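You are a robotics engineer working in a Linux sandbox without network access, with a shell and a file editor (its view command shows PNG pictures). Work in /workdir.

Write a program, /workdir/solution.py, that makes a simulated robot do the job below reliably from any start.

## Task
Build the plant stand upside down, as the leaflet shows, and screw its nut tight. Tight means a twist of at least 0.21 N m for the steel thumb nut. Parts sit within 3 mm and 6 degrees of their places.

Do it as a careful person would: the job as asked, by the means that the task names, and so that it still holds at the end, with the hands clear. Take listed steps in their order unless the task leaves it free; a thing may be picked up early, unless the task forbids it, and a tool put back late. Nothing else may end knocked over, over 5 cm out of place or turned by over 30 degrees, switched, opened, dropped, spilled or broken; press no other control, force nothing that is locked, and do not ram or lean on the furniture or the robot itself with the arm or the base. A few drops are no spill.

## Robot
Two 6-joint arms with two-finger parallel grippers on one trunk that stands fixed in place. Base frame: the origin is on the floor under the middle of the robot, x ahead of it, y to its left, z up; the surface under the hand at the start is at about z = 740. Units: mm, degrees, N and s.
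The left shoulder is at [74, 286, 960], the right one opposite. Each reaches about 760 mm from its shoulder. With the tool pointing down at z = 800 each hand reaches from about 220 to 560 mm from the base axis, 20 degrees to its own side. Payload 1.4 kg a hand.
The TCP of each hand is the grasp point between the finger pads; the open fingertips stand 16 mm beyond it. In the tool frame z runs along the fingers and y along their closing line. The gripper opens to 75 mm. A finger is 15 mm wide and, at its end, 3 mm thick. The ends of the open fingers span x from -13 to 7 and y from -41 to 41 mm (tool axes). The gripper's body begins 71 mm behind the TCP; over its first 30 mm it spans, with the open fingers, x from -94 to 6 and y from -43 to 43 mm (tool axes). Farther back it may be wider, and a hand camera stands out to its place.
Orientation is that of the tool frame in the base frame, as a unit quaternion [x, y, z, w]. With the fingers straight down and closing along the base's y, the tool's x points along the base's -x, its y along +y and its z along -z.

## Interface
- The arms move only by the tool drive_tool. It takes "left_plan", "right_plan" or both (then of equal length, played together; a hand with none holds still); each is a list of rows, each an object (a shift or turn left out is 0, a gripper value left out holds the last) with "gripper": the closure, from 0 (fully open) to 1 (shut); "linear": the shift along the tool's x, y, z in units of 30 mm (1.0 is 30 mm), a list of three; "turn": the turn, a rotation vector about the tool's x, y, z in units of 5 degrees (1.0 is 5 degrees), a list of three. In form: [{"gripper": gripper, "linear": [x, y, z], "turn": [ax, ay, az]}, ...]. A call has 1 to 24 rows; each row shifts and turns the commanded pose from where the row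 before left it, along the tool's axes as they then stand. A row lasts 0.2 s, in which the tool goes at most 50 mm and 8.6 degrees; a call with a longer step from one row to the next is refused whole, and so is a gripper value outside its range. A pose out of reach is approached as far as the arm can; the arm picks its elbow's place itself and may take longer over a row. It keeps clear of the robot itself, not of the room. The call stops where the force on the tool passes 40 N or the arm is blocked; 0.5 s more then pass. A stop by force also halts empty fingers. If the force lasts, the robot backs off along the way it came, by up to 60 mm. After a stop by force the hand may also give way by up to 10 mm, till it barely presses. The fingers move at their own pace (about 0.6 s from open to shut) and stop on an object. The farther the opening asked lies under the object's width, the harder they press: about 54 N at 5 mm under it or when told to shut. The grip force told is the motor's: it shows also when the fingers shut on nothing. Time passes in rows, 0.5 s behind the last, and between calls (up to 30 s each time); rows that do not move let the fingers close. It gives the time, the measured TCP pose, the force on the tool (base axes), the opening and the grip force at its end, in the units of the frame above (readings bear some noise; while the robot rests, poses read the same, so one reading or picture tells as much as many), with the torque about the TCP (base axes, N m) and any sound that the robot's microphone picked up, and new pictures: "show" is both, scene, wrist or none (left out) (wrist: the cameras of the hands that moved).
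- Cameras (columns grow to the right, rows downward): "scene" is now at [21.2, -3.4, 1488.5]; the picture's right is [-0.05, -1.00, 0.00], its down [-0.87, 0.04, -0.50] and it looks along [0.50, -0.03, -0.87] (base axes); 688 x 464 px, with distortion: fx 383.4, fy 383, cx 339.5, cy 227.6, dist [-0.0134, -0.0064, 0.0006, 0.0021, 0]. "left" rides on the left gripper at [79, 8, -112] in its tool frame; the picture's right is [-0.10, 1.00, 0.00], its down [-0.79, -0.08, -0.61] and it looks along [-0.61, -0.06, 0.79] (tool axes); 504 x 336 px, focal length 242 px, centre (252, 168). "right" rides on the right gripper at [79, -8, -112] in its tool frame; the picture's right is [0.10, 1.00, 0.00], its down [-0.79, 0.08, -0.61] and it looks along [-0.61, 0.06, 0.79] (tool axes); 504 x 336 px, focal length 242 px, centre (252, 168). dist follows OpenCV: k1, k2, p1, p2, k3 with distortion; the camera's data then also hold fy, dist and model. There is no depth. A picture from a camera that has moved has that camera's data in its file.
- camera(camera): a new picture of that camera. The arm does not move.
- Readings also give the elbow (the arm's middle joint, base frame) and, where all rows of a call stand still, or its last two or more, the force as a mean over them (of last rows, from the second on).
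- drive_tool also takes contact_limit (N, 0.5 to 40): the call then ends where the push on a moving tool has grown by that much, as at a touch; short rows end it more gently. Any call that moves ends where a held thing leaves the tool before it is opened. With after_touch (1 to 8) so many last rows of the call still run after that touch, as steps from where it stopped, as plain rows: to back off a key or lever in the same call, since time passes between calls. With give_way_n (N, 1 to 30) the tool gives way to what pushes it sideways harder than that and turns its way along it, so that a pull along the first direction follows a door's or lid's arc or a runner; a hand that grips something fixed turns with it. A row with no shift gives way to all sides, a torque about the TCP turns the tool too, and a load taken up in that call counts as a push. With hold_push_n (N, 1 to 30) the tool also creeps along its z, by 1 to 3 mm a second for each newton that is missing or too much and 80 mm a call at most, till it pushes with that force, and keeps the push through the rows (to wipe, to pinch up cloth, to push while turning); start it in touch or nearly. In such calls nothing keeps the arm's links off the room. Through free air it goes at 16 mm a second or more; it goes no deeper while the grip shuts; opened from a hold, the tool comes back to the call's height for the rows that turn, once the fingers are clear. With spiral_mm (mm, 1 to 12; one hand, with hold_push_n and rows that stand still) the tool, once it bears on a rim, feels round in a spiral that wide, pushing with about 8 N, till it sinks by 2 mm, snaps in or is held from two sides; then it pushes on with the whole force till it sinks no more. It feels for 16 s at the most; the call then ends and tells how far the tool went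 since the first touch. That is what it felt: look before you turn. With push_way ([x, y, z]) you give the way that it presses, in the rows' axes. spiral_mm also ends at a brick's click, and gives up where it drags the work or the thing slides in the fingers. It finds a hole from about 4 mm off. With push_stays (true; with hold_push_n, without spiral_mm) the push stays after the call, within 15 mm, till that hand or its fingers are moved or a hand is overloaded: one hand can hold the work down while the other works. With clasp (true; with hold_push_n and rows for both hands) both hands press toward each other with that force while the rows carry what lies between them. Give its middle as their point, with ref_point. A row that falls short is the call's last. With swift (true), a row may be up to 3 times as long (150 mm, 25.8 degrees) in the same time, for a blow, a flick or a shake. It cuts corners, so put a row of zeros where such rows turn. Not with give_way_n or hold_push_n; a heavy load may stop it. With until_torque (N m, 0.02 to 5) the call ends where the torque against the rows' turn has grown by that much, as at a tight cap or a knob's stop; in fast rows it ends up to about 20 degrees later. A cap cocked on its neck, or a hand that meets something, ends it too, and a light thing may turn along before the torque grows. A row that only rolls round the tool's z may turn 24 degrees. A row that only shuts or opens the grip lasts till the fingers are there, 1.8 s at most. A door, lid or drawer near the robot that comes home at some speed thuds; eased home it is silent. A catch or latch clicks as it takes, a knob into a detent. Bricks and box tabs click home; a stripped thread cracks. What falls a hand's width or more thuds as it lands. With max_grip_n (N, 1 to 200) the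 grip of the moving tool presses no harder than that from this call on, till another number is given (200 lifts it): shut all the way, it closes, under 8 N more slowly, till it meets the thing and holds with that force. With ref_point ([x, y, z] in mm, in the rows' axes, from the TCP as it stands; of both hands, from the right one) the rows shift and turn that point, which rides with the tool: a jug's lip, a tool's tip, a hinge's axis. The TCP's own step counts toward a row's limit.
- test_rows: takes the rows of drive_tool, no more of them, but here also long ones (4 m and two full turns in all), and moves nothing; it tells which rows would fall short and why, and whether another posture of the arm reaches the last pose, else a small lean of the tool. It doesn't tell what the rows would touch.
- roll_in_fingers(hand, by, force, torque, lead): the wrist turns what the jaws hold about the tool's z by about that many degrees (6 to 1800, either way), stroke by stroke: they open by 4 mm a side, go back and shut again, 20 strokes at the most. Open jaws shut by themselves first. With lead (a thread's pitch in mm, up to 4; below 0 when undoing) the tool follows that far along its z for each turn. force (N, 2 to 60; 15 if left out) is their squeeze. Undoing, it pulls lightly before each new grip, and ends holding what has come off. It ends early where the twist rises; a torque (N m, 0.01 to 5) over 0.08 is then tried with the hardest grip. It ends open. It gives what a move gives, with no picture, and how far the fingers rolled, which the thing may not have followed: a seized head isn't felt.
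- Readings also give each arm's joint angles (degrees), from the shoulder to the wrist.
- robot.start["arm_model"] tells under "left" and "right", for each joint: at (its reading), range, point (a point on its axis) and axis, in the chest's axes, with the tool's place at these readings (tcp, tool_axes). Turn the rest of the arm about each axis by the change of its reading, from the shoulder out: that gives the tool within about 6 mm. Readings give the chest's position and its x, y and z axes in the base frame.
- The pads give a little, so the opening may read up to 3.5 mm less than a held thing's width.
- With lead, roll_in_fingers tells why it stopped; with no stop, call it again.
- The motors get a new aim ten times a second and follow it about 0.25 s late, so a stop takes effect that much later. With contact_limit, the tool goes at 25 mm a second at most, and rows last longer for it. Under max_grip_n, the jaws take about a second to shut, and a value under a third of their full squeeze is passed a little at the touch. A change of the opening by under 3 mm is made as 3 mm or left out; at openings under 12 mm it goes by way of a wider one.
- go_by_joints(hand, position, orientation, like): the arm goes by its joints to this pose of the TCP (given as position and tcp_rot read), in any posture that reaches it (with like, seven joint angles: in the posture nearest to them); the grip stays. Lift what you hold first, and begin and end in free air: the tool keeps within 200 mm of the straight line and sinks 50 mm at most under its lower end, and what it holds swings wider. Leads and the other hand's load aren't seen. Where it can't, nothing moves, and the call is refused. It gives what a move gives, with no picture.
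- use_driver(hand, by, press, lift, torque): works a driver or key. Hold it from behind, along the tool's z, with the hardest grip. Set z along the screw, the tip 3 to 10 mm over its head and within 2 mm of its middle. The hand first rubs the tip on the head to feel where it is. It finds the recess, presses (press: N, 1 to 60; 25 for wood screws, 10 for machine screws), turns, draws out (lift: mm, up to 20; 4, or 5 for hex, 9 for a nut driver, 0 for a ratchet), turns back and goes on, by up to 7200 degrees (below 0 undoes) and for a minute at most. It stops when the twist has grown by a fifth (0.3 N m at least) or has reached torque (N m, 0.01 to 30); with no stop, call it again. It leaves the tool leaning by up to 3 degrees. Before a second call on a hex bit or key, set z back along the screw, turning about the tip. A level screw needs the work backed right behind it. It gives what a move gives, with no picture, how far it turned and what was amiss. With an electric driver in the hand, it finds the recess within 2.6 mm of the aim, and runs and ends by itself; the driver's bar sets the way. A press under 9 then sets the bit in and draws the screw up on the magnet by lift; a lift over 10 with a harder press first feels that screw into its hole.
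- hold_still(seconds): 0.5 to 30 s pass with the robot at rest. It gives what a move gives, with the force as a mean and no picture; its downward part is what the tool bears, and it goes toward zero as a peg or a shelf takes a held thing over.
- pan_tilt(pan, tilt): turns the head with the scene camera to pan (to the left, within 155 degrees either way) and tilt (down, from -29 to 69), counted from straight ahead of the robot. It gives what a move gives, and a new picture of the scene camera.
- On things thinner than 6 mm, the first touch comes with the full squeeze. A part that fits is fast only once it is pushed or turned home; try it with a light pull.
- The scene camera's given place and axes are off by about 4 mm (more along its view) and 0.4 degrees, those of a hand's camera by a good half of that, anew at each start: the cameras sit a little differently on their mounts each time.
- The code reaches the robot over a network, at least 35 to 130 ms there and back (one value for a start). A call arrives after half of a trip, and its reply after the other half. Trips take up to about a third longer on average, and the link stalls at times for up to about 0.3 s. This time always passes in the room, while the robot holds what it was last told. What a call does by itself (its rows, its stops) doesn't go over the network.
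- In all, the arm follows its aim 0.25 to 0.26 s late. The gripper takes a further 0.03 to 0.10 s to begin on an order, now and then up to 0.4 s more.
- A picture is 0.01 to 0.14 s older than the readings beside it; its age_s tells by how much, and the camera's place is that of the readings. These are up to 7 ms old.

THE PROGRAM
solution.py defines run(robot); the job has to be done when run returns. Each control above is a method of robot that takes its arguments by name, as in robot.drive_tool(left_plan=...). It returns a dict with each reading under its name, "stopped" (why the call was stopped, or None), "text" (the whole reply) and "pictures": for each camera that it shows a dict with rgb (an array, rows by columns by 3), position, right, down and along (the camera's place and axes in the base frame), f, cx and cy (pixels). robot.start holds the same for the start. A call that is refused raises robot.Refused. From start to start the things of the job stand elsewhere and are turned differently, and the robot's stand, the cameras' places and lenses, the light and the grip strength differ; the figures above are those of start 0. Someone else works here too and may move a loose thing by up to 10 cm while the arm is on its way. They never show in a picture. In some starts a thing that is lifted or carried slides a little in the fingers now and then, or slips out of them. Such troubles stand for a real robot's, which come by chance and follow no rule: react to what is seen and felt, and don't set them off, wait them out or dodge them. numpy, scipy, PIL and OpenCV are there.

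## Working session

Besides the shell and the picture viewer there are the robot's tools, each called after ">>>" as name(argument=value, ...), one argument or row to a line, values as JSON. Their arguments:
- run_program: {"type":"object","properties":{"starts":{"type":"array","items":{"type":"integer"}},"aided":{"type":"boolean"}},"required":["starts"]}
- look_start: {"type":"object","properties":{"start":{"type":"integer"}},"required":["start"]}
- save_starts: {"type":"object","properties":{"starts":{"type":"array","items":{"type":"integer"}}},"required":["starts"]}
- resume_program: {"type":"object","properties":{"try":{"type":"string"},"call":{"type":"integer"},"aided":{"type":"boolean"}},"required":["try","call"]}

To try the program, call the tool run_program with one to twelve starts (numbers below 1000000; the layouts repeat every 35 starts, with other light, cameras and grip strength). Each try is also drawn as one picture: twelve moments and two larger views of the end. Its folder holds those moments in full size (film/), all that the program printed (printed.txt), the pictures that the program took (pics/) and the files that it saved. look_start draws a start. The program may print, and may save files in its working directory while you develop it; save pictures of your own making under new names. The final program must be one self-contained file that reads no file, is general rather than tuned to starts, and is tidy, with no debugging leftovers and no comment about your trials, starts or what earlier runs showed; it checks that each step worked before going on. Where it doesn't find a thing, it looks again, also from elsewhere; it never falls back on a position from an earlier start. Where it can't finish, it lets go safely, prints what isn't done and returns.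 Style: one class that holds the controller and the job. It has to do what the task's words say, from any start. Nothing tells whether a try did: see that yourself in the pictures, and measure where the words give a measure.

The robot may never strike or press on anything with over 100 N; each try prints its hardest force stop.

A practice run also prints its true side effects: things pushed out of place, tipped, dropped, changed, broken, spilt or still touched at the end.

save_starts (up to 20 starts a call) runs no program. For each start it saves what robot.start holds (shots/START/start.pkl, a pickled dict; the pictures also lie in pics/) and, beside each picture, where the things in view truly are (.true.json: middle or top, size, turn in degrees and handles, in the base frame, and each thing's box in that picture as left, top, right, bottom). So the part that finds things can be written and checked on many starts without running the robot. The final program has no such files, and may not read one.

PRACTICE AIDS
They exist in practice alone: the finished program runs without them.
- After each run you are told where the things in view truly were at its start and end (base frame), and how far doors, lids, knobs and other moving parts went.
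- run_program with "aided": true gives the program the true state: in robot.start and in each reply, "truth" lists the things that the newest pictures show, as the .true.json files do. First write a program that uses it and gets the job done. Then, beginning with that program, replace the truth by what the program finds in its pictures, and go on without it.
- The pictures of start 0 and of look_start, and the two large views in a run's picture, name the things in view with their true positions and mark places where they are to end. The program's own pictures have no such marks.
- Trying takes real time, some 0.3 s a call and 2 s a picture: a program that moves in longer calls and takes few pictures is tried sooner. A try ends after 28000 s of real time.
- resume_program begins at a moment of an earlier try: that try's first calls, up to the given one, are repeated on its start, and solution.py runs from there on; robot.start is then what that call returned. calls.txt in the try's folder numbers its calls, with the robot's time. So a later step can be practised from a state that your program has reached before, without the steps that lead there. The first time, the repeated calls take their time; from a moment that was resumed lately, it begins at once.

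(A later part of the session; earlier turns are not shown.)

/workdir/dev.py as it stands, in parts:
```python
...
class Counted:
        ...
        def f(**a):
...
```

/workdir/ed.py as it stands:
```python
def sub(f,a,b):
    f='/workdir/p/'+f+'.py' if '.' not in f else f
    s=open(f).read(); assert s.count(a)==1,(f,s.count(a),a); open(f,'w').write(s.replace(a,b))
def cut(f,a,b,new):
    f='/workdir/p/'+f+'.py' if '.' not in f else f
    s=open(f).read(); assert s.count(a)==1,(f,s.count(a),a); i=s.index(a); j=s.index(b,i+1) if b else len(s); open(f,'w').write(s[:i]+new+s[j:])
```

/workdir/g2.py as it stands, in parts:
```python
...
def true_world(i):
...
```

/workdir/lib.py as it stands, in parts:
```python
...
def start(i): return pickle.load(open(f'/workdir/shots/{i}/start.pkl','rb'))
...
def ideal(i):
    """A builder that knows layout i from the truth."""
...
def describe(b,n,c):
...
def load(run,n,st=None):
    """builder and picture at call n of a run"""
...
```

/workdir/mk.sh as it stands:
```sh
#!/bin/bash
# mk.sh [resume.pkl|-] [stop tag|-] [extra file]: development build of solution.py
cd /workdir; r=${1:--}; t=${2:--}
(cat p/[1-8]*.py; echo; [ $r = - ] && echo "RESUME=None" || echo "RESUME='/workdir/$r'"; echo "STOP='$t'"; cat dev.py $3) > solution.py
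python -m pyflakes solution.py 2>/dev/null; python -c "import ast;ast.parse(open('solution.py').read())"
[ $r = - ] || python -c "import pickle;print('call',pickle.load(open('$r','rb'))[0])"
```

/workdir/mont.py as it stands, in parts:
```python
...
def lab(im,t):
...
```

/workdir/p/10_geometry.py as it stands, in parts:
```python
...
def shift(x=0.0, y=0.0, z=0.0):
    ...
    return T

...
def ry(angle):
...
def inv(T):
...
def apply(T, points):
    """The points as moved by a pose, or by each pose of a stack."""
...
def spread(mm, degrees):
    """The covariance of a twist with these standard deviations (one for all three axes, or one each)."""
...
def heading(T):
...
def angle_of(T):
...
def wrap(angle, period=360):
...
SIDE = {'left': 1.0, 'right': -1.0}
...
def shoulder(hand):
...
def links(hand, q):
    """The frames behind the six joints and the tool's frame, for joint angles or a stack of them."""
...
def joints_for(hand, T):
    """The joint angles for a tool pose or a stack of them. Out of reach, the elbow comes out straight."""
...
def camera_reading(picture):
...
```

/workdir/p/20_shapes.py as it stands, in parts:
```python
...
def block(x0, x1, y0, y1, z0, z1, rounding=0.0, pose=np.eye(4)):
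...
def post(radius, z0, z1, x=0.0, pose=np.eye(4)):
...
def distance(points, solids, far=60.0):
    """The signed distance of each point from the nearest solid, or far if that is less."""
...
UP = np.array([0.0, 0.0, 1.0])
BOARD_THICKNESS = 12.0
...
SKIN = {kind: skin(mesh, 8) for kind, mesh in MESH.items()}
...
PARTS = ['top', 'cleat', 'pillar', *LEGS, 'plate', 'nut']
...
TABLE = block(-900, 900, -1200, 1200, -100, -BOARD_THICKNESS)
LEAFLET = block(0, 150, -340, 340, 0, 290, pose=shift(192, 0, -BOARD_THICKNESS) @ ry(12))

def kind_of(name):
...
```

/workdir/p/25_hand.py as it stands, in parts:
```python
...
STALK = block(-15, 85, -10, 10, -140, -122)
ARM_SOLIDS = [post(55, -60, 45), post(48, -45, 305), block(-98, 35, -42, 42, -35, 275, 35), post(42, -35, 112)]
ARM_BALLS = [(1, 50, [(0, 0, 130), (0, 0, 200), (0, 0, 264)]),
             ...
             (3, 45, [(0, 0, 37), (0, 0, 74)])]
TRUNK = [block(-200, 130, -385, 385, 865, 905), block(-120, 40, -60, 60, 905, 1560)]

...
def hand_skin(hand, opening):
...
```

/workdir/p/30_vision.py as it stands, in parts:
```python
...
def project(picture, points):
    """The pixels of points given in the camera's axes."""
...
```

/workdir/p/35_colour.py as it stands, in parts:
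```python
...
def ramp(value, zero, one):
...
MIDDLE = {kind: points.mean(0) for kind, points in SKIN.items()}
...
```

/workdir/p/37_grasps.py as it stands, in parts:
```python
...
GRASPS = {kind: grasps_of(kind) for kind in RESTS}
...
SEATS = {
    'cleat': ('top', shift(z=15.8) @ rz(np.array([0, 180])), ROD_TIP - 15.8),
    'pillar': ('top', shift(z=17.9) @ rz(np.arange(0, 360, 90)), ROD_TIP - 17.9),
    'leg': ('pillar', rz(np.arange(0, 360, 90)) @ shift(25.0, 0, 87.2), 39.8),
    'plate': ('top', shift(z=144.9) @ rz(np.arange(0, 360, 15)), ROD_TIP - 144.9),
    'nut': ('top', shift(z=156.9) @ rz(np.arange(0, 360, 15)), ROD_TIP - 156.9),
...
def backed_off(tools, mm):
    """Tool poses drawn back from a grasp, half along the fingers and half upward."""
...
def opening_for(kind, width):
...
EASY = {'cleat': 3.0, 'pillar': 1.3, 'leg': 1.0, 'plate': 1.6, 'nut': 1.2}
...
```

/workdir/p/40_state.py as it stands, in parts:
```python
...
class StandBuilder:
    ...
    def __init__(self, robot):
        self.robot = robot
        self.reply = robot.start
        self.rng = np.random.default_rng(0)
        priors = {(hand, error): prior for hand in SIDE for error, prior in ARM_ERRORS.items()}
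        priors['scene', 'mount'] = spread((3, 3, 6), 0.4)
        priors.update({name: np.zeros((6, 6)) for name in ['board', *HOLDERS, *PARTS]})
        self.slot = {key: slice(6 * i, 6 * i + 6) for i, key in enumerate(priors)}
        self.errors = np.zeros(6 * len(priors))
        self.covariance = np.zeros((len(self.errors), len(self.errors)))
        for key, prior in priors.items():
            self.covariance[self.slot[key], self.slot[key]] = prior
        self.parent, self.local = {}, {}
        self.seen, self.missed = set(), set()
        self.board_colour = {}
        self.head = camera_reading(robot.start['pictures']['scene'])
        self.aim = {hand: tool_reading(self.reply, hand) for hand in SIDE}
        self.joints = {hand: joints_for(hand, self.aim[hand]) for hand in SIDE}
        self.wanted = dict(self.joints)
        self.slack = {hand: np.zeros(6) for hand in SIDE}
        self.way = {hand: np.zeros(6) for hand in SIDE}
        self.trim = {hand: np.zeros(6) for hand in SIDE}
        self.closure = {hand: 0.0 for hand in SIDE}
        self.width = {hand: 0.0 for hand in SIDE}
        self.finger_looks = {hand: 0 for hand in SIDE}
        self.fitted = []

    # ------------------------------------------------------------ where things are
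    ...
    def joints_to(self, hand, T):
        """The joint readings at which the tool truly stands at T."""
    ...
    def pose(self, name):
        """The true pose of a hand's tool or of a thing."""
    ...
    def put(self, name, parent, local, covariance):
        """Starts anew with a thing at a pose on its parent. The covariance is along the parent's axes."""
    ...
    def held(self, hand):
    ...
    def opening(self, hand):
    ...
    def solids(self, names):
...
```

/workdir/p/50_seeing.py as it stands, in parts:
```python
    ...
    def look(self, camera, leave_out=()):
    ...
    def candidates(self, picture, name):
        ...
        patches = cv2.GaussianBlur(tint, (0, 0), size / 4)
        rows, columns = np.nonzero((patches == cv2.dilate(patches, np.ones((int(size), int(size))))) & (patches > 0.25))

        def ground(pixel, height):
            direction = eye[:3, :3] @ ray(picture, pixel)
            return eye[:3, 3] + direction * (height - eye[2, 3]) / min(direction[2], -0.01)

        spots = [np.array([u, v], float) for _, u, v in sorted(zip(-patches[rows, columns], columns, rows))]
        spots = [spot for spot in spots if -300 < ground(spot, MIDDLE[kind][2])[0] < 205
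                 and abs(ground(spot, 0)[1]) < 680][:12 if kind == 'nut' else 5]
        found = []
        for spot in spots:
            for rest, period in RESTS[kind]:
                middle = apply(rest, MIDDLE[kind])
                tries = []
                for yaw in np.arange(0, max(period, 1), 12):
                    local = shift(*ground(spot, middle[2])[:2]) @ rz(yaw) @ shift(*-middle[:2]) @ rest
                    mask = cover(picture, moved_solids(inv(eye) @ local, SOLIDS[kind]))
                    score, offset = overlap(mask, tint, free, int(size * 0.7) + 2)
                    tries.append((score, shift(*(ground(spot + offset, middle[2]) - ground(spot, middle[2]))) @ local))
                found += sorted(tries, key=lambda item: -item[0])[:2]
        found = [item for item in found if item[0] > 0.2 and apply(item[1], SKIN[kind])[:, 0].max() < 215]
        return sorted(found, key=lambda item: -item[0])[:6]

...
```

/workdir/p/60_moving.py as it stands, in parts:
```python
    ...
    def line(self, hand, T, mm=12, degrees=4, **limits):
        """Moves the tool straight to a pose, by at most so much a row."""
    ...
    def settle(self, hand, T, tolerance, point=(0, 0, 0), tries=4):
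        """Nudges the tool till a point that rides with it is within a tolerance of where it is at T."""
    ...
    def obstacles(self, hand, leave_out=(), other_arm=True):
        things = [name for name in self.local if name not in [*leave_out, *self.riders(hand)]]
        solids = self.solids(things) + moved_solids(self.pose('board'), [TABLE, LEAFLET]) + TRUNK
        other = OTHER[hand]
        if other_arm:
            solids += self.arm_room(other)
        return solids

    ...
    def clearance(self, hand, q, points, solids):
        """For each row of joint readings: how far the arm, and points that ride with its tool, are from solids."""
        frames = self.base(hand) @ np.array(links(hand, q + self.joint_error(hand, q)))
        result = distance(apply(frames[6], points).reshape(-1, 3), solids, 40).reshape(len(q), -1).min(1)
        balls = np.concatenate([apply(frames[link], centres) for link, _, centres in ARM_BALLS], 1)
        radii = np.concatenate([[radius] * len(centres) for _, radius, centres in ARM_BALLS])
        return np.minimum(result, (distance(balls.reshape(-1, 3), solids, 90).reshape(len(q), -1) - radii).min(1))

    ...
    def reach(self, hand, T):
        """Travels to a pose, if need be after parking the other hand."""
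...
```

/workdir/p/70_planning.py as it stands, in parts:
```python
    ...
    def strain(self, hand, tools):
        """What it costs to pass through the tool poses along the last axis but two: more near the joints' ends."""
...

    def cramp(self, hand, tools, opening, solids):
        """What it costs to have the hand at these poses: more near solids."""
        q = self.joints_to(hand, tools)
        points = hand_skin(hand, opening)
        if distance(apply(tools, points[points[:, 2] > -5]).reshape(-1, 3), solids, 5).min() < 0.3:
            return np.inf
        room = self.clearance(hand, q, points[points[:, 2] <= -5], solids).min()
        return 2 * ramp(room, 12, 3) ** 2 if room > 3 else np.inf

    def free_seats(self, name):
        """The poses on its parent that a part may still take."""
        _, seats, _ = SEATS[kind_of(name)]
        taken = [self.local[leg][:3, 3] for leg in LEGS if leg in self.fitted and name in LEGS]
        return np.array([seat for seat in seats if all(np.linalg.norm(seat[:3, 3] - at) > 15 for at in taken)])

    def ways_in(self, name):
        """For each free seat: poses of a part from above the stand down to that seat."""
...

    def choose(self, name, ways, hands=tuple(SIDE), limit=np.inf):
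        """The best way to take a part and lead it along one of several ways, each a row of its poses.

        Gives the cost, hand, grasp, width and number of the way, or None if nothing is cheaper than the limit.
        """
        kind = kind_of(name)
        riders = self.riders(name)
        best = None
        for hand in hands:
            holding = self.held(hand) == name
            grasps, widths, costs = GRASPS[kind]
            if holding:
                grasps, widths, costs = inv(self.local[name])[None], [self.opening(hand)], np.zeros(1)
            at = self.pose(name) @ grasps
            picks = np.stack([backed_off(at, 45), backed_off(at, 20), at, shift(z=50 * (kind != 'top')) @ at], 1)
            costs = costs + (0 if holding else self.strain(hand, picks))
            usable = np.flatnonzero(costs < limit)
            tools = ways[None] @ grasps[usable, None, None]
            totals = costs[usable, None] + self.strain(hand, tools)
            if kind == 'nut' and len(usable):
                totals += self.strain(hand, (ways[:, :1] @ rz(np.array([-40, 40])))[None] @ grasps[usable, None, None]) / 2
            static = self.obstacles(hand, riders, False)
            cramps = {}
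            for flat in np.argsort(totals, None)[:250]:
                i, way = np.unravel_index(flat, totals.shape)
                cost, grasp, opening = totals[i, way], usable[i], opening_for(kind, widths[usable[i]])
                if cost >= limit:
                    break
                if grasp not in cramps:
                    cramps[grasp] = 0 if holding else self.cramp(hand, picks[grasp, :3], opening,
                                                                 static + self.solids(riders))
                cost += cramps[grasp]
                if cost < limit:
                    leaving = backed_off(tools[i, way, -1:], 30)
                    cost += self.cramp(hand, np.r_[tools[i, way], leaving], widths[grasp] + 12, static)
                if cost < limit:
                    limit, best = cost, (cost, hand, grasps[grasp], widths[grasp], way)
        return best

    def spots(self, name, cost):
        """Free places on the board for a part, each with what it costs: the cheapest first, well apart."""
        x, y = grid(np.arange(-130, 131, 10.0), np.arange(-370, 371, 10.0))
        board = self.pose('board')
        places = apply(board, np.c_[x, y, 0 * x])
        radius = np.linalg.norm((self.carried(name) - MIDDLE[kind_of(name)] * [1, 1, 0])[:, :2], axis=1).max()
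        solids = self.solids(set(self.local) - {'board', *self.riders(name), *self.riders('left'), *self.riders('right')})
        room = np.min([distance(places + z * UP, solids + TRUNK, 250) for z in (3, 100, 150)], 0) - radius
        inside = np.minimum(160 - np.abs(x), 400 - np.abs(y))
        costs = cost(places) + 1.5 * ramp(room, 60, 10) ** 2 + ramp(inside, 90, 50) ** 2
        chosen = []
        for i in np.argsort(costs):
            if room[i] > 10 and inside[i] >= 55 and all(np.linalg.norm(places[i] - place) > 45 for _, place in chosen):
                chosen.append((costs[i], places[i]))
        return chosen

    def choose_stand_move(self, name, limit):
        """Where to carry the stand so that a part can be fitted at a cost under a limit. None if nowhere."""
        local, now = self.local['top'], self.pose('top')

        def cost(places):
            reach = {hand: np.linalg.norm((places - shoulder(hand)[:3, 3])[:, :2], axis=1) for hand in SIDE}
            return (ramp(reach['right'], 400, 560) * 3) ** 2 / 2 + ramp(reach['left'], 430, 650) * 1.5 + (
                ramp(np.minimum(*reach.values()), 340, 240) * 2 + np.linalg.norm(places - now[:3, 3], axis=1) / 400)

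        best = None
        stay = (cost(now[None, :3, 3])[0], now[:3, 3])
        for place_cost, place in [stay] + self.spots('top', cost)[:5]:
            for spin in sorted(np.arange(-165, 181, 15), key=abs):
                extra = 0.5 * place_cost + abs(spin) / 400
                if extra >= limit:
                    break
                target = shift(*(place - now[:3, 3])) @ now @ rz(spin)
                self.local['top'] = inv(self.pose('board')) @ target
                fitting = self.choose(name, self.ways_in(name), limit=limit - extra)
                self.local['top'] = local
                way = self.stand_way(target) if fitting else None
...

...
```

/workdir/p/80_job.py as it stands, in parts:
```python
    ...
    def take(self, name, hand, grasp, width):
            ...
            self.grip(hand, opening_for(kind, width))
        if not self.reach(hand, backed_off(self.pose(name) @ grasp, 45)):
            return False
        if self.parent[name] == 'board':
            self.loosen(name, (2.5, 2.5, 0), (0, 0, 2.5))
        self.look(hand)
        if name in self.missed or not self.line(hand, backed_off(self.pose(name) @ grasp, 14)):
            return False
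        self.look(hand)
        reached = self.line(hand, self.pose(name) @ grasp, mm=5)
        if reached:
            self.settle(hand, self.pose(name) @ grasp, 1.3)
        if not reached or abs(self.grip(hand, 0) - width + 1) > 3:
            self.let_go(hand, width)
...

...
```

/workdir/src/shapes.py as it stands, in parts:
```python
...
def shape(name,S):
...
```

```bash
cd /workdir; export OMP_NUM_THREADS=1 OPENBLAS_NUM_THREADS=1; python -c "
from ed import *
sub('20_shapes','np.full(len(points), far)','np.full(len(points), far, float)')"; time python o2.py
```

```text
[243.98 491.02 875.43 876.42  54.85  39.69] 8290.664987278924
[159.04 434.02 800.13 860.89  56.93  37.28] 14584.331257429978
[-19.62 -12.43  -7.31  -2.57  -0.07   2.33   8.68  39.82  78.95] 0.7282780410742496
left 79 200 [ 90. -77. 964.] [ 90.  22.  81.  68. 111.  43.] [  57.  -83. 1132.]
left 70 200 [117. -24. 957.] [ 91.  11.  99.  65. 124.  63.] [  51.  -29. 1115.]
left 70 177 [147.   6. 951.] [ 91.  10. 105.  74. 137. 108.] [  49.   -1. 1093.]
left 69 189 [122. -11. 949.] [ 83.   7. 103.  64. 112.  74.] [  96.  -11. 1118.]
left 66 143 [139.  47. 945.] [ 91.   6. 111.  78. 132. 111.] [  54.   25. 1093.]
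left 64 94 [ 99.  83. 954.] [ 98.  -8. 121.  63. 109. -25.] [  22.   67. 1108.]
right 60 179 [147.   9. 945.] [ 95.   3. 118.  50. 147.  87.] [  30.   16. 1070.]
left 59 132 [159.  51. 949.] [ 97.   3. 121.  60. 126. -62.] [  25.   37. 1058.]
left 58 157 [129.  19. 941.] [ 85.   1. 112.  66. 119. 104.] [  80.   26. 1107.]
left 51 195 [106.  -0. 940.] [ 85.  18.  93.  76. 111.  62.] [  84.  -43. 1105.]
left 50 116 [122.  45. 941.] [ 88. -15. 128.  55. 123. 103.] [  63.   84. 1098.]
left 42 62 [ 96. 122. 925.] [102.  -8. 129.  76. 129. 106.] [  15.  104. 1076.]
left 40 99 [ 79.  57. 918.] [ 78.  -7. 125.  63.  94. 107.] [ 104.   73. 1087.]
left 70 40 [156. 369. 953.] [-47. -35. 135.  71.  84.   7.] [ 147.  396. 1122.]
right 39 200 [132.  70. 919.] [ 93.  12. 112.  39. 136.  73.] [  40.  -35. 1062.]
right 38 131 [150. -18. 944.] [ 99.  27. 101.  75. 147.  21.] [   6.  -39. 1024.]
right 72 38 [ 174. -265.  953.] [ 21. -35. 134.  71.  92.  -3.] [ 180.  252. 1123.]
right 63 38 [ 160. -254.  940.] [ 21. -27. 134.  73.  90.  10.] [ 199.  248. 1106.]
right 37 200 [155. 111. 955.] [ 97.  21. 105.  25. 159.  35.] [   9.  -83. 1044.]
left 64 37 [171. 350. 945.] [-30. -32. 135.  70.  85.  -2.] [ 181.  372. 1115.]
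left 72 36 [184. 266. 951.] [  6. -35. 135.  68.  83.   3.] [ 190.  285. 1122.]
left 83 35 [174. 351. 962.] [-21. -41. 134.  69.  91.  -6.] [ 166.  343. 1132.]
left 35 125 [124.  26. 929.] [ 95.   8. 113.  56. 116. -20.] [  30.   -1. 1073.]
right 35 129 [106. -50. 914.] [ 83.  -3. 121.  62. 110.  94.] [  85.   51. 1085.]
left 33 200 [128. -64. 917.] [ 96.  13. 112.  37. 140.  54.] [  22.  -37. 1051.]

left 15 -20 [125. 156. 916.] [109. -70. 163.  48. 125. -21.] [  35.  237. 1040.]
left 19 -18 [161. 210. 900.] [ -7. -48. 157.  68.  39. -96.] [ 134.  310. 1038.]
right 58 -15 [ 218. -376.  942.] [-53. -51. 150.  47.  67.  21.] [ 121.  386. 1085.]
right 4 -15 [ 208. -206.  837.] [ 18. -31. 163.  22.  70. -16.] [189. 258. 999.]
right 72 -15 [ 173. -330.  957.] [-53. -58. 143.  78.  50. -79.] [  90.  345. 1108.]
right 20 -14 [ 242. -215.  875.] [ 15. -49. 166.  20.  76.  -4.] [ 171.  271. 1022.]
left -14 61 [248. 150. 808.] [ 69.  25. 135.  26. 135.  -7.] [151.  54. 915.]
right 2 -14 [ 220. -284.  808.] [ 22. -12. 159.  22. 103.  -9.] [209. 239. 973.]
right -13 89 [ 217. -437.  759.] [-52.   8. 158.   3.  63. -68.] [171. 447. 926.]
left 41 -13 [199. 231. 939.] [-39. -62. 161.  62.  43.  45.] [ 105.  340. 1035.]
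right 1 -13 [ 200. -290.  826.] [  0. -24. 159.  32.  81. -23.] [200. 298. 997.]
left -13 200 [274.  45. 770.] [ 69.  36. 120.  22. 117. -59.] [176.  -9. 903.]
real	0m45.757s
user	0m40.987s
sys	0m4.607s
```

```bash
cd /workdir; export OMP_NUM_THREADS=1 OPENBLAS_NUM_THREADS=1; cat > o3.py <<'E'
from lib import *
hits,free=pickle.load(open('o1.pkl','rb'))
S={h:hand_skin(h,75) for h in SIDE}
P=np.concatenate([apply(A,S[h])*[1,SIDE[h],1] for h,A in free[::2]+[(h,A) for h,A,B in hits]]).astype(np.float32)
def im(m,a,b,ra,rb):
    H,_,_=np.histogram2d(P[m,b],P[m,a],[np.arange(*rb,2),np.arange(*ra,2)])
    g=cv2.resize(np.uint8(np.clip(np.log1p(H[::-1])*50,0,255)),None,fx=3,fy=3,interpolation=cv2.INTER_NEAREST); g=cv2.cvtColor(g,cv2.COLOR_GRAY2BGR)
    for v in range(-200,1200,50):
        if ra[0]<v<ra[1]: u=int((v-ra[0])*1.5); cv2.line(g,(u,0),(u,2000),(0,0,160),1); cv2.putText(g,str(v),(u+2,12),0,.4,(0,255,255))
        if rb[0]<v<rb[1]: w=int((rb[1]-v)*1.5); cv2.line(g,(0,w),(2000,w),(0,0,160),1); cv2.putText(g,str(v),(2,w-2),0,.4,(0,255,255))
    return g
y=P[:,1];z=P[:,2]
a=np.hstack([im((y>-100)&(y<150),0,2,(-40,260),(740,1080)),im((y>270)&(y<330),0,2,(-40,260),(740,1080)),im((y>440),0,2,(-40,260),(740,1080))])
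b=np.vstack([im((z>850)&(z<870),1,0,(-200,700),(-40,260))])
w=min(a.shape[1],b.shape[1]); cv2.imwrite('v/m.png',np.vstack([a[:,:w],b[:,:w]]))
E
time python o3.py
```

```text
real	0m2.084s
user	0m1.436s
sys	0m0.624s
```

View /workdir/v/m.png

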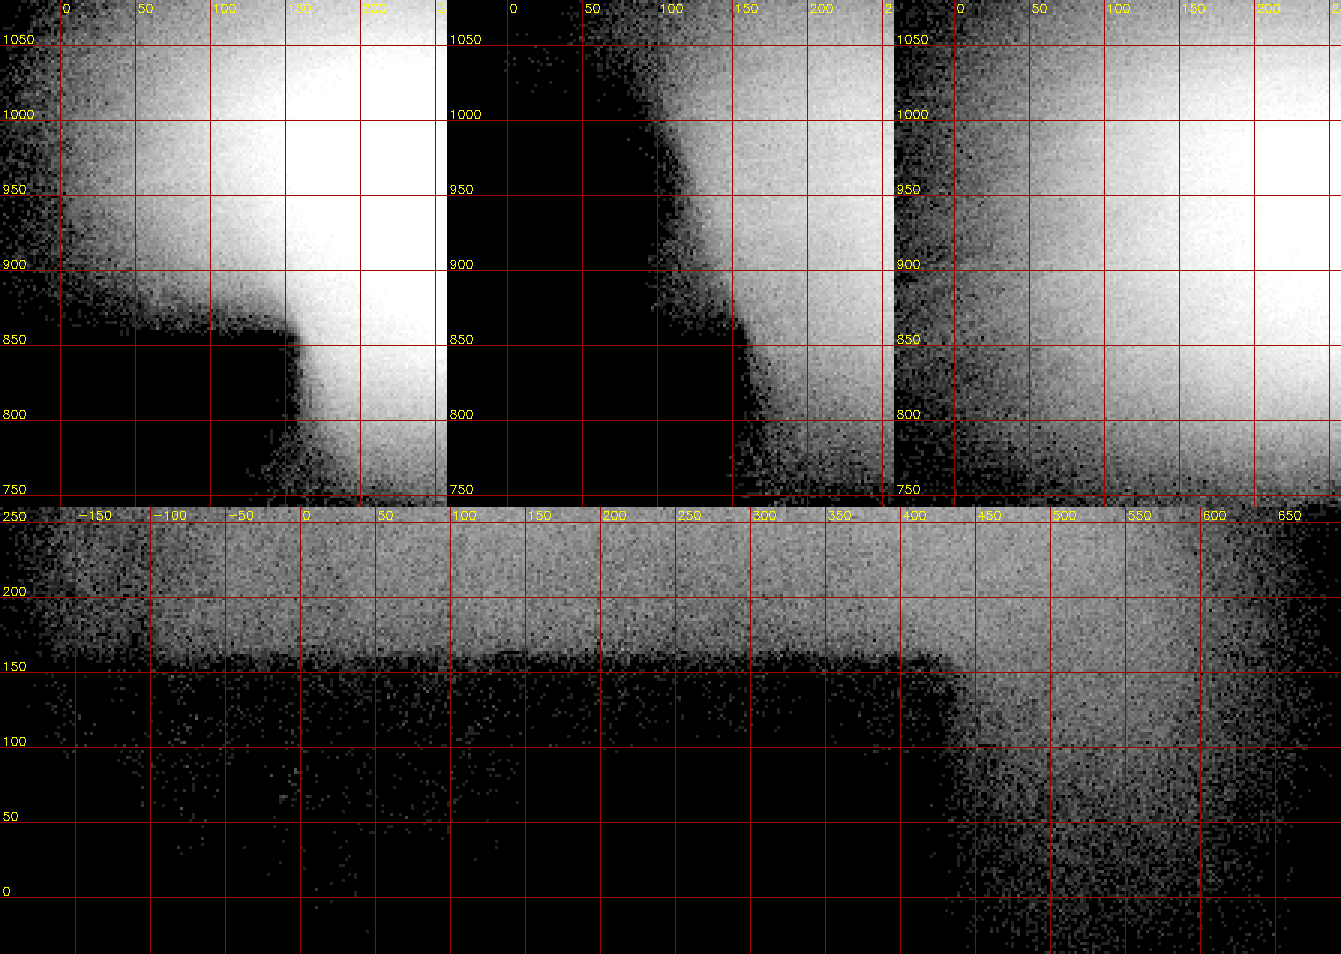

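```bash
cd /workdir; export OMP_NUM_THREADS=1 OPENBLAS_NUM_THREADS=1; cat > o4.py <<'E'
from lib import *
from scipy.optimize import minimize
hits,free=pickle.load(open('o1.pkl','rb'))
M=np.diag([1,-1,1,1.])
def left(h,A): return A if h=='left' else M@A@M
TH=np.array([left(h,B) for h,A,B in hits]); TF=np.array([left(h,A) for h,A,B in hits]+[left(h,A) for h,A in free[::3]])
def prep(T):
    F=np.array(links('left',joints_for('left',T))); return F
FH,FF=prep(TH),prep(TF)
def room(F,x):
    slab=[block(-200,x[0],-x[1],x[1],700,x[2]),post(x[3],862,1500,x[4])]
    C=x[8:].reshape(-1,4); P=apply(F[6],C[:,:3]); n=len(P)
    a=(distance(P.reshape(-1,3),slab,200).reshape(n,-1)-C[:,3]).min(1)
    L=np.einsum('nij,nkj->nki',inv(F[1])[:,:3,:3],P-F[1][:,None,:3,3])
    b=(np.linalg.norm(L-np.clip(L[...,2:],0,264)*UP,axis=2)-x[5]-C[:,3]).min(1)
    c=(distance(P.reshape(-1,3),[post(x[6],862,x[7],pose=shift(60,300))],200).reshape(n,-1)-C[:,3]).min(1)
    return np.stack([a,b,c])
x0=np.r_[150,430,852,30,-60,40,40,980, -3,35,5,18, -3,-35,5,18, -5,50,-65,28, -5,-50,-65,28, -75,50,-65,28, -75,-50,-65,28, 82,8,-120,36, -44,0,-130,45, -44,0,-185,45].astype(float)
def loss(x):
    h=room(FH,x).min(0); f=room(FF,x).min(0)
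    return (np.logaddexp(0,np.minimum(h,25)/2).sum()+np.logaddexp(0,-np.maximum(f,-25)/2).sum())+((x-x0)**2).sum()/400
r=minimize(loss,x0,method='L-BFGS-B',options=dict(maxiter=40,eps=.05)); x=r.x; np.set_printoptions(precision=0); print(loss(x0),r.fun,x[:8]); print(x[8:].reshape(-1,4))
h=room(FH,x); f=room(FF,x).min(0); print('hits',np.percentile(h.min(0),[5,50,75,90,95,98,99,100]),np.bincount(h.argmin(0))); print('free',np.percentile(f[:len(hits)],[0,1,2,5,25,50,75]))
for i in np.argsort(-h.min(0))[:14]: print(h[:,i],TH[i][:3,3],joints_for('left',TH[i]))
E
time python o4.py
```

```text
4154.998240677305 1491.2160963836354 [152. 426. 856.  32. -59.  38.  41. 980.]
[[  -5.   34.   -5.   26.]
 [  -6.  -32.   -6.   27.]
 [ -10.   44.  -58.   32.]
 [  -8.  -46.  -55.   29.]
 [ -71.   47.  -62.   30.]
 [ -74.  -43.  -64.   33.]
 [  83.    9. -125.   24.]
 [ -44.   -1. -131.   40.]
 [ -53.    6. -186.   40.]]
hits [-9. -3.  0.  2.  4.  7. 11. 45.] [927 302  37]
free [-34.  -9.  -7.  -3.   1.   3.   6.]
[45. 51. 66.] [ 89. 123. 923.] [104.  -8. 129.  77. 128. 108.]
[26. 24. 23.] [136. 498. 836.] [-75. -18. 156.  17.  79.  -8.]
[ 20. 221. 160.] [ 150. -111.  953.] [ 98.  22. 104.  26. 159.  37.]
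[30. 19. 17.] [220. 301. 907.] [-48. -30. 153.  56.  33. -63.]
[25. 24. 17.] [243. 361. 896.] [-33. -66. 168.  28.  67. -28.]
[16. 33. 16.] [241. 349. 841.] [-11. -43. 169.  17.  88. -25.]
[ 15.  75. 116.] [ 92.  87. 953.] [100.  -9. 121.  63. 109. -23.]
[15. 26. 15.] [243. 181. 858.] [ 50. -31. 163.  12. 116.  15.]
[12. 37. 21.] [211. 287. 838.] [-20. -31. 163.  33.  58. -43.]
[12. 42. 32.] [225. 331. 863.] [-50.  -7. 150.  45.  39. -53.]
[ 12. 122. 138.] [105.  30. 891.] [101. -11. 144.  26. 137.  74.]
[12. 33. 15.] [185. 479. 836.] [ -8.  20. 158.  -5. 160. -10.]
[11. 97. 96.] [203. 457. 816.] [-71.  25. 126.  60.  75. 101.]
[10. 42. 31.] [150. 479. 783.] [-68.   5. 150.  15.  85.   1.]
real	1m2.255s
user	0m58.641s
sys	0m3.354s
```

```bash
cd /workdir; export OMP_NUM_THREADS=1 OPENBLAS_NUM_THREADS=1; cat > l1.py <<'E'
from lib import *
from g2 import true_world
ims=[]
for i in range(35):
    p=start(i)['pictures']['scene']; B=true_world(i)['board']
    y,s=np.meshgrid(np.arange(900,-700,-5.),np.arange(330,-120,-5.))
    P=np.where(s[...,None]>0,apply(shift(192,0,-12)@ry(12),np.stack([0*y,y,s],-1)),np.stack([192+s,y,0*y-12],-1))
    uv=project(p,apply(inv(camera_reading(p))@B,P)).astype(np.float32)
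    im=cv2.remap(p['rgb'][:,:,::-1],uv,None,cv2.INTER_LINEAR).copy()
    for v in (340,0,-340): cv2.line(im,((900-v)//5,0),((900-v)//5,200),(255,0,255),1)
    ims.append(lab(im,str(i)))
ims.append(ims[0]*0)
cv2.imwrite('v/m.png',np.vstack([np.hstack(ims[i:i+4]) for i in range(0,36,4)]))
E
python l1.py
```

```text
(no output)
```

View /workdir/v/m.png

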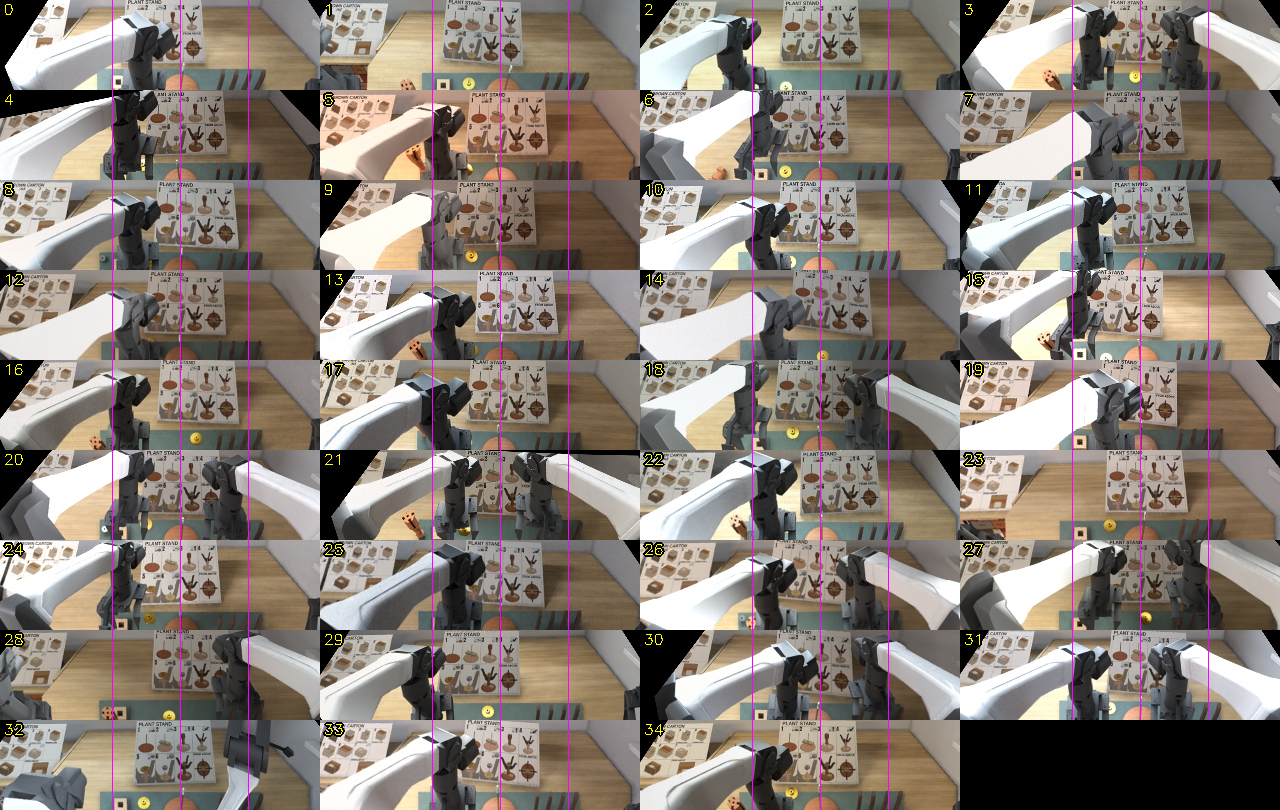

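```bash
cd /workdir; export OMP_NUM_THREADS=1 OPENBLAS_NUM_THREADS=1; cat > e1.py <<'E'
from ed import *
sub('20_shapes',"LEAFLET = block(0, 150, -340, 340, 0, 290, pose=shift(192, 0, -BOARD_THICKNESS) @ ry(12))",
"""BACKDROP = [block(0, 600, y0, y1, 0, 290, pose=shift(x, 0, -BOARD_THICKNESS) @ ry(12))
            for x, y0, y1 in ((192, -900, 240), (300, 240, 450), (215, 450, 1200))]""")
sub('25_hand',"ARM_SOLIDS = [post(55, -60, 45),","ARM_SOLIDS = [post(48, -110, 45),")
sub('25_hand',"TRUNK = [block(-200, 130, -385, 385, 865, 905), block(-120, 40, -60, 60, 905, 1560)]",
"""TRUNK = [block(-200, 150, -426, 426, 700, 856), post(32, 856, 1500, -59)]
HAND_BALLS = np.array([(x, y * side, z, radius) for side in (1, -1) for x, y, z, radius in
                       ((-5, 33, -5, 27), (-9, 45, -57, 31), (-72, 45, -63, 32), (83, 5, -125, 26))]
                      + [(-44, 0, -131, 40), (-53, 0, -186, 40)])""")
open('p/25_hand.py','a').write('''def body_room(hand, q):
    """For each row of joint readings: how far the hand is from where the robot stops it short of its own body."""
    frames = links(hand, q)
    balls = apply(frames[6], HAND_BALLS[:, :3])
    fixed = distance(balls.reshape(-1, 3), TRUNK + [post(41, -110, 20, pose=shoulder(hand))], 90).reshape(len(q), -1)
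    on_arm = apply(inv(frames[1]) @ frames[6], HAND_BALLS[:, :3])
    upper_arm = np.linalg.norm(on_arm - np.clip(on_arm[..., 2:], 0, 264) * UP, axis=2) - 38
    return (np.minimum(fixed, upper_arm) - HAND_BALLS[:, 3]).min(1)


''')
sub('60_moving',"[TABLE, LEAFLET]) + TRUNK","[TABLE, *BACKDROP]) + TRUNK")
sub('60_moving',"        balls = np.concatenate([apply(frames[link]","        result = np.minimum(result, body_room(hand, q) - 3)\n        balls = np.concatenate([apply(frames[link]")
sub('50_seeing',"""        spots = [spot for spot in spots if -300 < ground(spot, MIDDLE[kind][2])[0] < 205
                 and abs(ground(spot, 0)[1]) < 680][:12 if kind == 'nut' else 5]
""","""        places = np.array([ground(spot, MIDDLE[kind][2]) for spot in spots]).reshape(-1, 3)
        on_table = (distance(places, BACKDROP) > 0) & (np.abs(places[:, :2]) < [320, 680]).all(1)
        spots = np.array(spots)[on_table][:12 if kind == 'nut' else 5]
""")
sub('50_seeing',"apply(item[1], SKIN[kind])[:, 0].max() < 215]","distance(apply(item[1], SKIN[kind]), BACKDROP).min() > -20]")
sub('70_planning',"    def choose(self, name, ways, hands=tuple(SIDE), limit=np.inf):","    def choose(self, name, ways, hands=tuple(SIDE), limit=np.inf, known=None):")
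cut('70_planning',"        Gives the cost, hand, grasp, width and number of the way","    def spots(",'''        Gives the cost, hand, grasp, width and number of the way, or None if nothing is cheaper than the limit.
        Calls that differ only by the stand's place may share what is known about cramped grasps.
        """
        kind = kind_of(name)
        riders = self.riders(name)
        stand = [] if kind == 'top' else [other for other in self.riders('top') if other not in riders]
        known = {} if known is None else known
        best = None
        for hand in hands:
            holding = self.held(hand) == name
            grasps, widths, costs = GRASPS[kind]
            if holding:
                grasps, widths, costs = inv(self.local[name])[None], [self.opening(hand)], np.zeros(1)
            at = self.pose(name) @ grasps
            picks = np.stack([backed_off(at, 45), backed_off(at, 20), at, shift(z=50 * (kind != 'top')) @ at], 1)
            if hand not in known:
                known[hand] = (costs if holding else costs + self.strain(hand, picks) + self.mistrust(hand, at),
                               np.full(len(grasps), 0.0 if holding else np.nan), np.full((len(grasps), len(ways)), np.nan))
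            costs, at_pick, at_stand = known[hand]
            usable = np.flatnonzero(costs + np.nan_to_num(at_pick) + np.nan_to_num(at_stand).min(1) < limit)
            tools = ways[None] @ grasps[usable, None, None]
            totals = costs[usable, None] + self.strain(hand, tools)
            around = self.obstacles(hand, riders + stand, False)
            for flat in np.argsort(totals, None)[:600]:
                i, way = np.unravel_index(flat, totals.shape)
                cost, grasp, width = totals[i, way], usable[i], widths[usable[i]]
                if cost >= limit:
                    break
                passed = np.r_[tools[i, way], backed_off(tools[i, way, -1:], 30)]
                if np.isnan(at_stand[grasp, way]) and at_pick[grasp] != np.inf:
                    at_stand[grasp, way] = self.cramp(hand, passed, width + 12, self.solids(stand), False)
                if np.isnan(at_pick[grasp]) and cost + at_stand[grasp, way] < limit:
                    at_pick[grasp] = self.cramp(hand, picks[grasp, :3], opening_for(kind, width),
                                                around + self.solids(riders + stand))
                cost += at_stand[grasp, way] + at_pick[grasp]
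                if cost < limit:
                    cost += self.cramp(hand, passed, width + 12, around)
                if cost < limit:
                    limit, best = cost, (cost, hand, grasps[grasp], width, way)
        return best

    def mistrust(self, hand, tools):
        """What it costs to go near the tool poses that a hand has failed to reach."""
        result = np.zeros(len(tools))
        for T in self.unreached[hand]:
            apart = inv(T) @ tools
            result += 2 * np.exp(-np.linalg.norm(apart[:, :3, 3], axis=1) / 30 - angle_of(apart) / 20)
        return result

''')
cut('70_planning',"    def cramp(","    def free_seats",'''    def cramp(self, hand, tools, opening, solids, with_arm=True):
        """What it costs to have the hand at these poses: more near solids."""
        points = hand_skin(hand, opening)
        tips, rest = points[points[:, 2] > -5], points[points[:, 2] <= -5]
        if distance(apply(tools, tips).reshape(-1, 3), solids, 5).min() < 0.3:
            return np.inf
        if with_arm:
            room = self.clearance(hand, self.joints_to(hand, tools), rest, solids).min()
        else:
            room = distance(apply(tools, rest).reshape(-1, 3), solids, 12).min()
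        return 2 * ramp(room, 12, 3) ** 2 if room > 3 else np.inf

''')
sub('70_planning',"        best = None\n        stay =","        best, known = None, {}\n        stay =")
sub('70_planning',"limit=limit - extra)\n","limit=limit - extra, known=known)\n")
sub('40_state',"        self.fitted = []\n","        self.unreached = {hand: [] for hand in SIDE}\n        self.fitted = []\n")
sub('80_job',"""        if not self.reach(hand, backed_off(self.pose(name) @ grasp, 45)):
            return False
""","""        if not self.reach(hand, backed_off(self.pose(name) @ grasp, 45)):
            self.unreached[hand].append(self.pose(name) @ grasp)
            return False
""")
sub('80_job',"""        if name in self.missed or not self.line(hand, backed_off(self.pose(name) @ grasp, 14)):
            return False
        self.look(hand)
        reached = self.line(hand, self.pose(name) @ grasp, mm=5)
        if reached:
            self.settle(hand, self.pose(name) @ grasp, 1.3)
""","""        if name in self.missed:
            return False
        reached = self.line(hand, backed_off(self.pose(name) @ grasp, 14))
        self.look(hand)
        reached = reached and self.line(hand, self.pose(name) @ grasp, mm=5)
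        if reached:
            self.settle(hand, self.pose(name) @ grasp, 1.3)
        else:
            self.unreached[hand].append(self.pose(name) @ grasp)
""")
E
python e1.py; tail -c 900 p/25_hand.py | cat -A | grep -n '^\$$' | head; cat t2.py; grep -n LEAFLET p/*.py *.py
```

```text
3:$
4:$
8:$
9:$
18:$
19:$
from lib import *
for i in range(35):
    b=ideal(i); t=time.time(); s=f'{i:2d} '
    for n in('cleat','pillar','leg1','plate','nut'):
        c=b.choose(n,b.ways_in(n)); s+=describe(b,n,c).ljust(26)
        p,seats,_=SEATS[kind_of(n)]; b.put(n,p,seats[c[4] if c else 0],spread(.1,.1)); b.fitted.append(n)
    print(s,f'{time.time()-t:.0f}s',flush=True)
e1.py:2:sub('20_shapes',"LEAFLET = block(0, 150, -340, 340, 0, 290, pose=shift(192, 0, -BOARD_THICKNESS) @ ry(12))",
e1.py:22:sub('60_moving',"[TABLE, LEAFLET]) + TRUNK","[TABLE, *BACKDROP]) + TRUNK")
solution.py:401:LEAFLET = block(0, 150, -340, 340, 0, 290, pose=shift(192, 0, -BOARD_THICKNESS) @ ry(12))
solution.py:1282:        solids = self.solids(things) + moved_solids(self.pose('board'), [TABLE, LEAFLET]) + TRUNK
```

```bash
cd /workdir; export OMP_NUM_THREADS=1 OPENBLAS_NUM_THREADS=1; cat > t6.py <<'E'
from lib import *
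for i in ([int(a) for a in sys.argv[1:]] or range(35)):
    b=ideal(i); t=time.time(); s=f'{i:2d} '
    for n in PARTS[1:]:
        c=b.choose(n,b.ways_in(n))
        if not c or c[0]>EASY[kind_of(n)]:
            T=b.choose_stand_move(n,c[0]-.3 if c else 12)
            if T is not None:
                s+=f'[{T[0,3]:.0f},{T[1,3]:.0f},{wrap(heading(T)-heading(b.pose("top"))):.0f}]'; b.local['top']=inv(b.pose('board'))@T; c=b.choose(n,b.ways_in(n))
        s+=describe(b,n,c).replace('lean','').replace('leg','L')+' '
        p=SEATS[kind_of(n)][0]; b.put(n,p,b.free_seats(n)[c[4] if c else 0],spread(.1,.1)); b.fitted.append(n)
    print(s,f'{time.time()-t:.0f}s',flush=True)
E
timeout 300 python t6.py 0; (nice python t6.py > t6.txt 2>&1 &) ; ./mk.sh - -
```

```text
 0 cleat:3.8r,10,x-32 pillar:0.2r,45 L1:0.9r,30 [365,-20,0]L2:0.5r,22 [365,-20,-60]L3:0.6r,18 [365,-20,-90]L4:0.5r,18 plate:1.0l,20 nut:0.6l,15  4s
```

>>> run_program(
  starts=[36],
)

```text
start 36: the program ran to its end; ended at 107 s after 50 calls; force stops 0; side effects: none; picture: runs/021_start36/film.png
truly, at the start (base frame, mm): round stand top middle [527.0, -132.0, 839.0], turned -89.0 degrees; maple cleat middle [362.0, -39.0, 761.0], turned -89.0 degrees; turned pillar middle [495.0, 291.0, 803.0], turned 13.0 degrees; curved walnut leg middle [514.0, -303.0, 810.0], turned 1.0 degrees; curved walnut leg middle [514.0, -359.0, 810.0], turned 1.0 degrees; curved walnut leg middle [515.0, -415.0, 810.0], turned 1.0 degrees; curved walnut leg middle [516.0, -471.0, 810.0], turned 1.0 degrees; brass leg plate middle [588.0, 36.0, 758.0], turned -110.0 degrees; steel thumb nut middle [467.0, 123.0, 760.0], turned -59.0 degrees; leg holder middle [490.0, -387.0, 768.0], turned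 -89.0 degrees; pillar holder middle [563.0, 158.0, 763.0], turned -89.0 degrees
truly, at the end (base frame, mm): round stand top middle [527.0, -132.0, 839.0], turned -89.0 degrees; maple cleat middle [362.0, -39.0, 761.0], turned -89.0 degrees; turned pillar middle [495.0, 291.0, 803.0], turned 13.0 degrees; curved walnut leg middle [514.0, -303.0, 810.0], turned 1.0 degrees; curved walnut leg middle [514.0, -359.0, 810.0], turned 1.0 degrees; curved walnut leg middle [515.0, -415.0, 810.0], turned 1.0 degrees; curved walnut leg middle [516.0, -471.0, 810.0], turned 1.0 degrees; brass leg plate middle [588.0, 36.0, 758.0], turned -110.0 degrees; steel thumb nut middle [467.0, 123.0, 760.0], turned -59.0 degrees; pillar holder middle [563.0, 158.0, 763.0], turned -89.0 degrees; leg holder middle [490.0, -387.0, 768.0], turned -89.0 degrees
Traceback (most recent call last):
  File "solution.py", line 1950, in run
    try: MAIN(b)
         ~~~~^^^
  File "solution.py", line 1954, in MAIN
    def MAIN(b): b.build()
                 ~~~~~~~^^
  File "solution.py", line 1879, in build
    self.add(name)
    ~~~~~~~~^^^^^^
  File "solution.py", line 1853, in add
    self.locate('top')
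    ~~~~~~~~~~~^^^^^^^
  File "solution.py", line 1650, in locate
    raise RuntimeError(f'the {name} is not found')
RuntimeError: the top is not found

fitted [] real 66s cpu 15s
```

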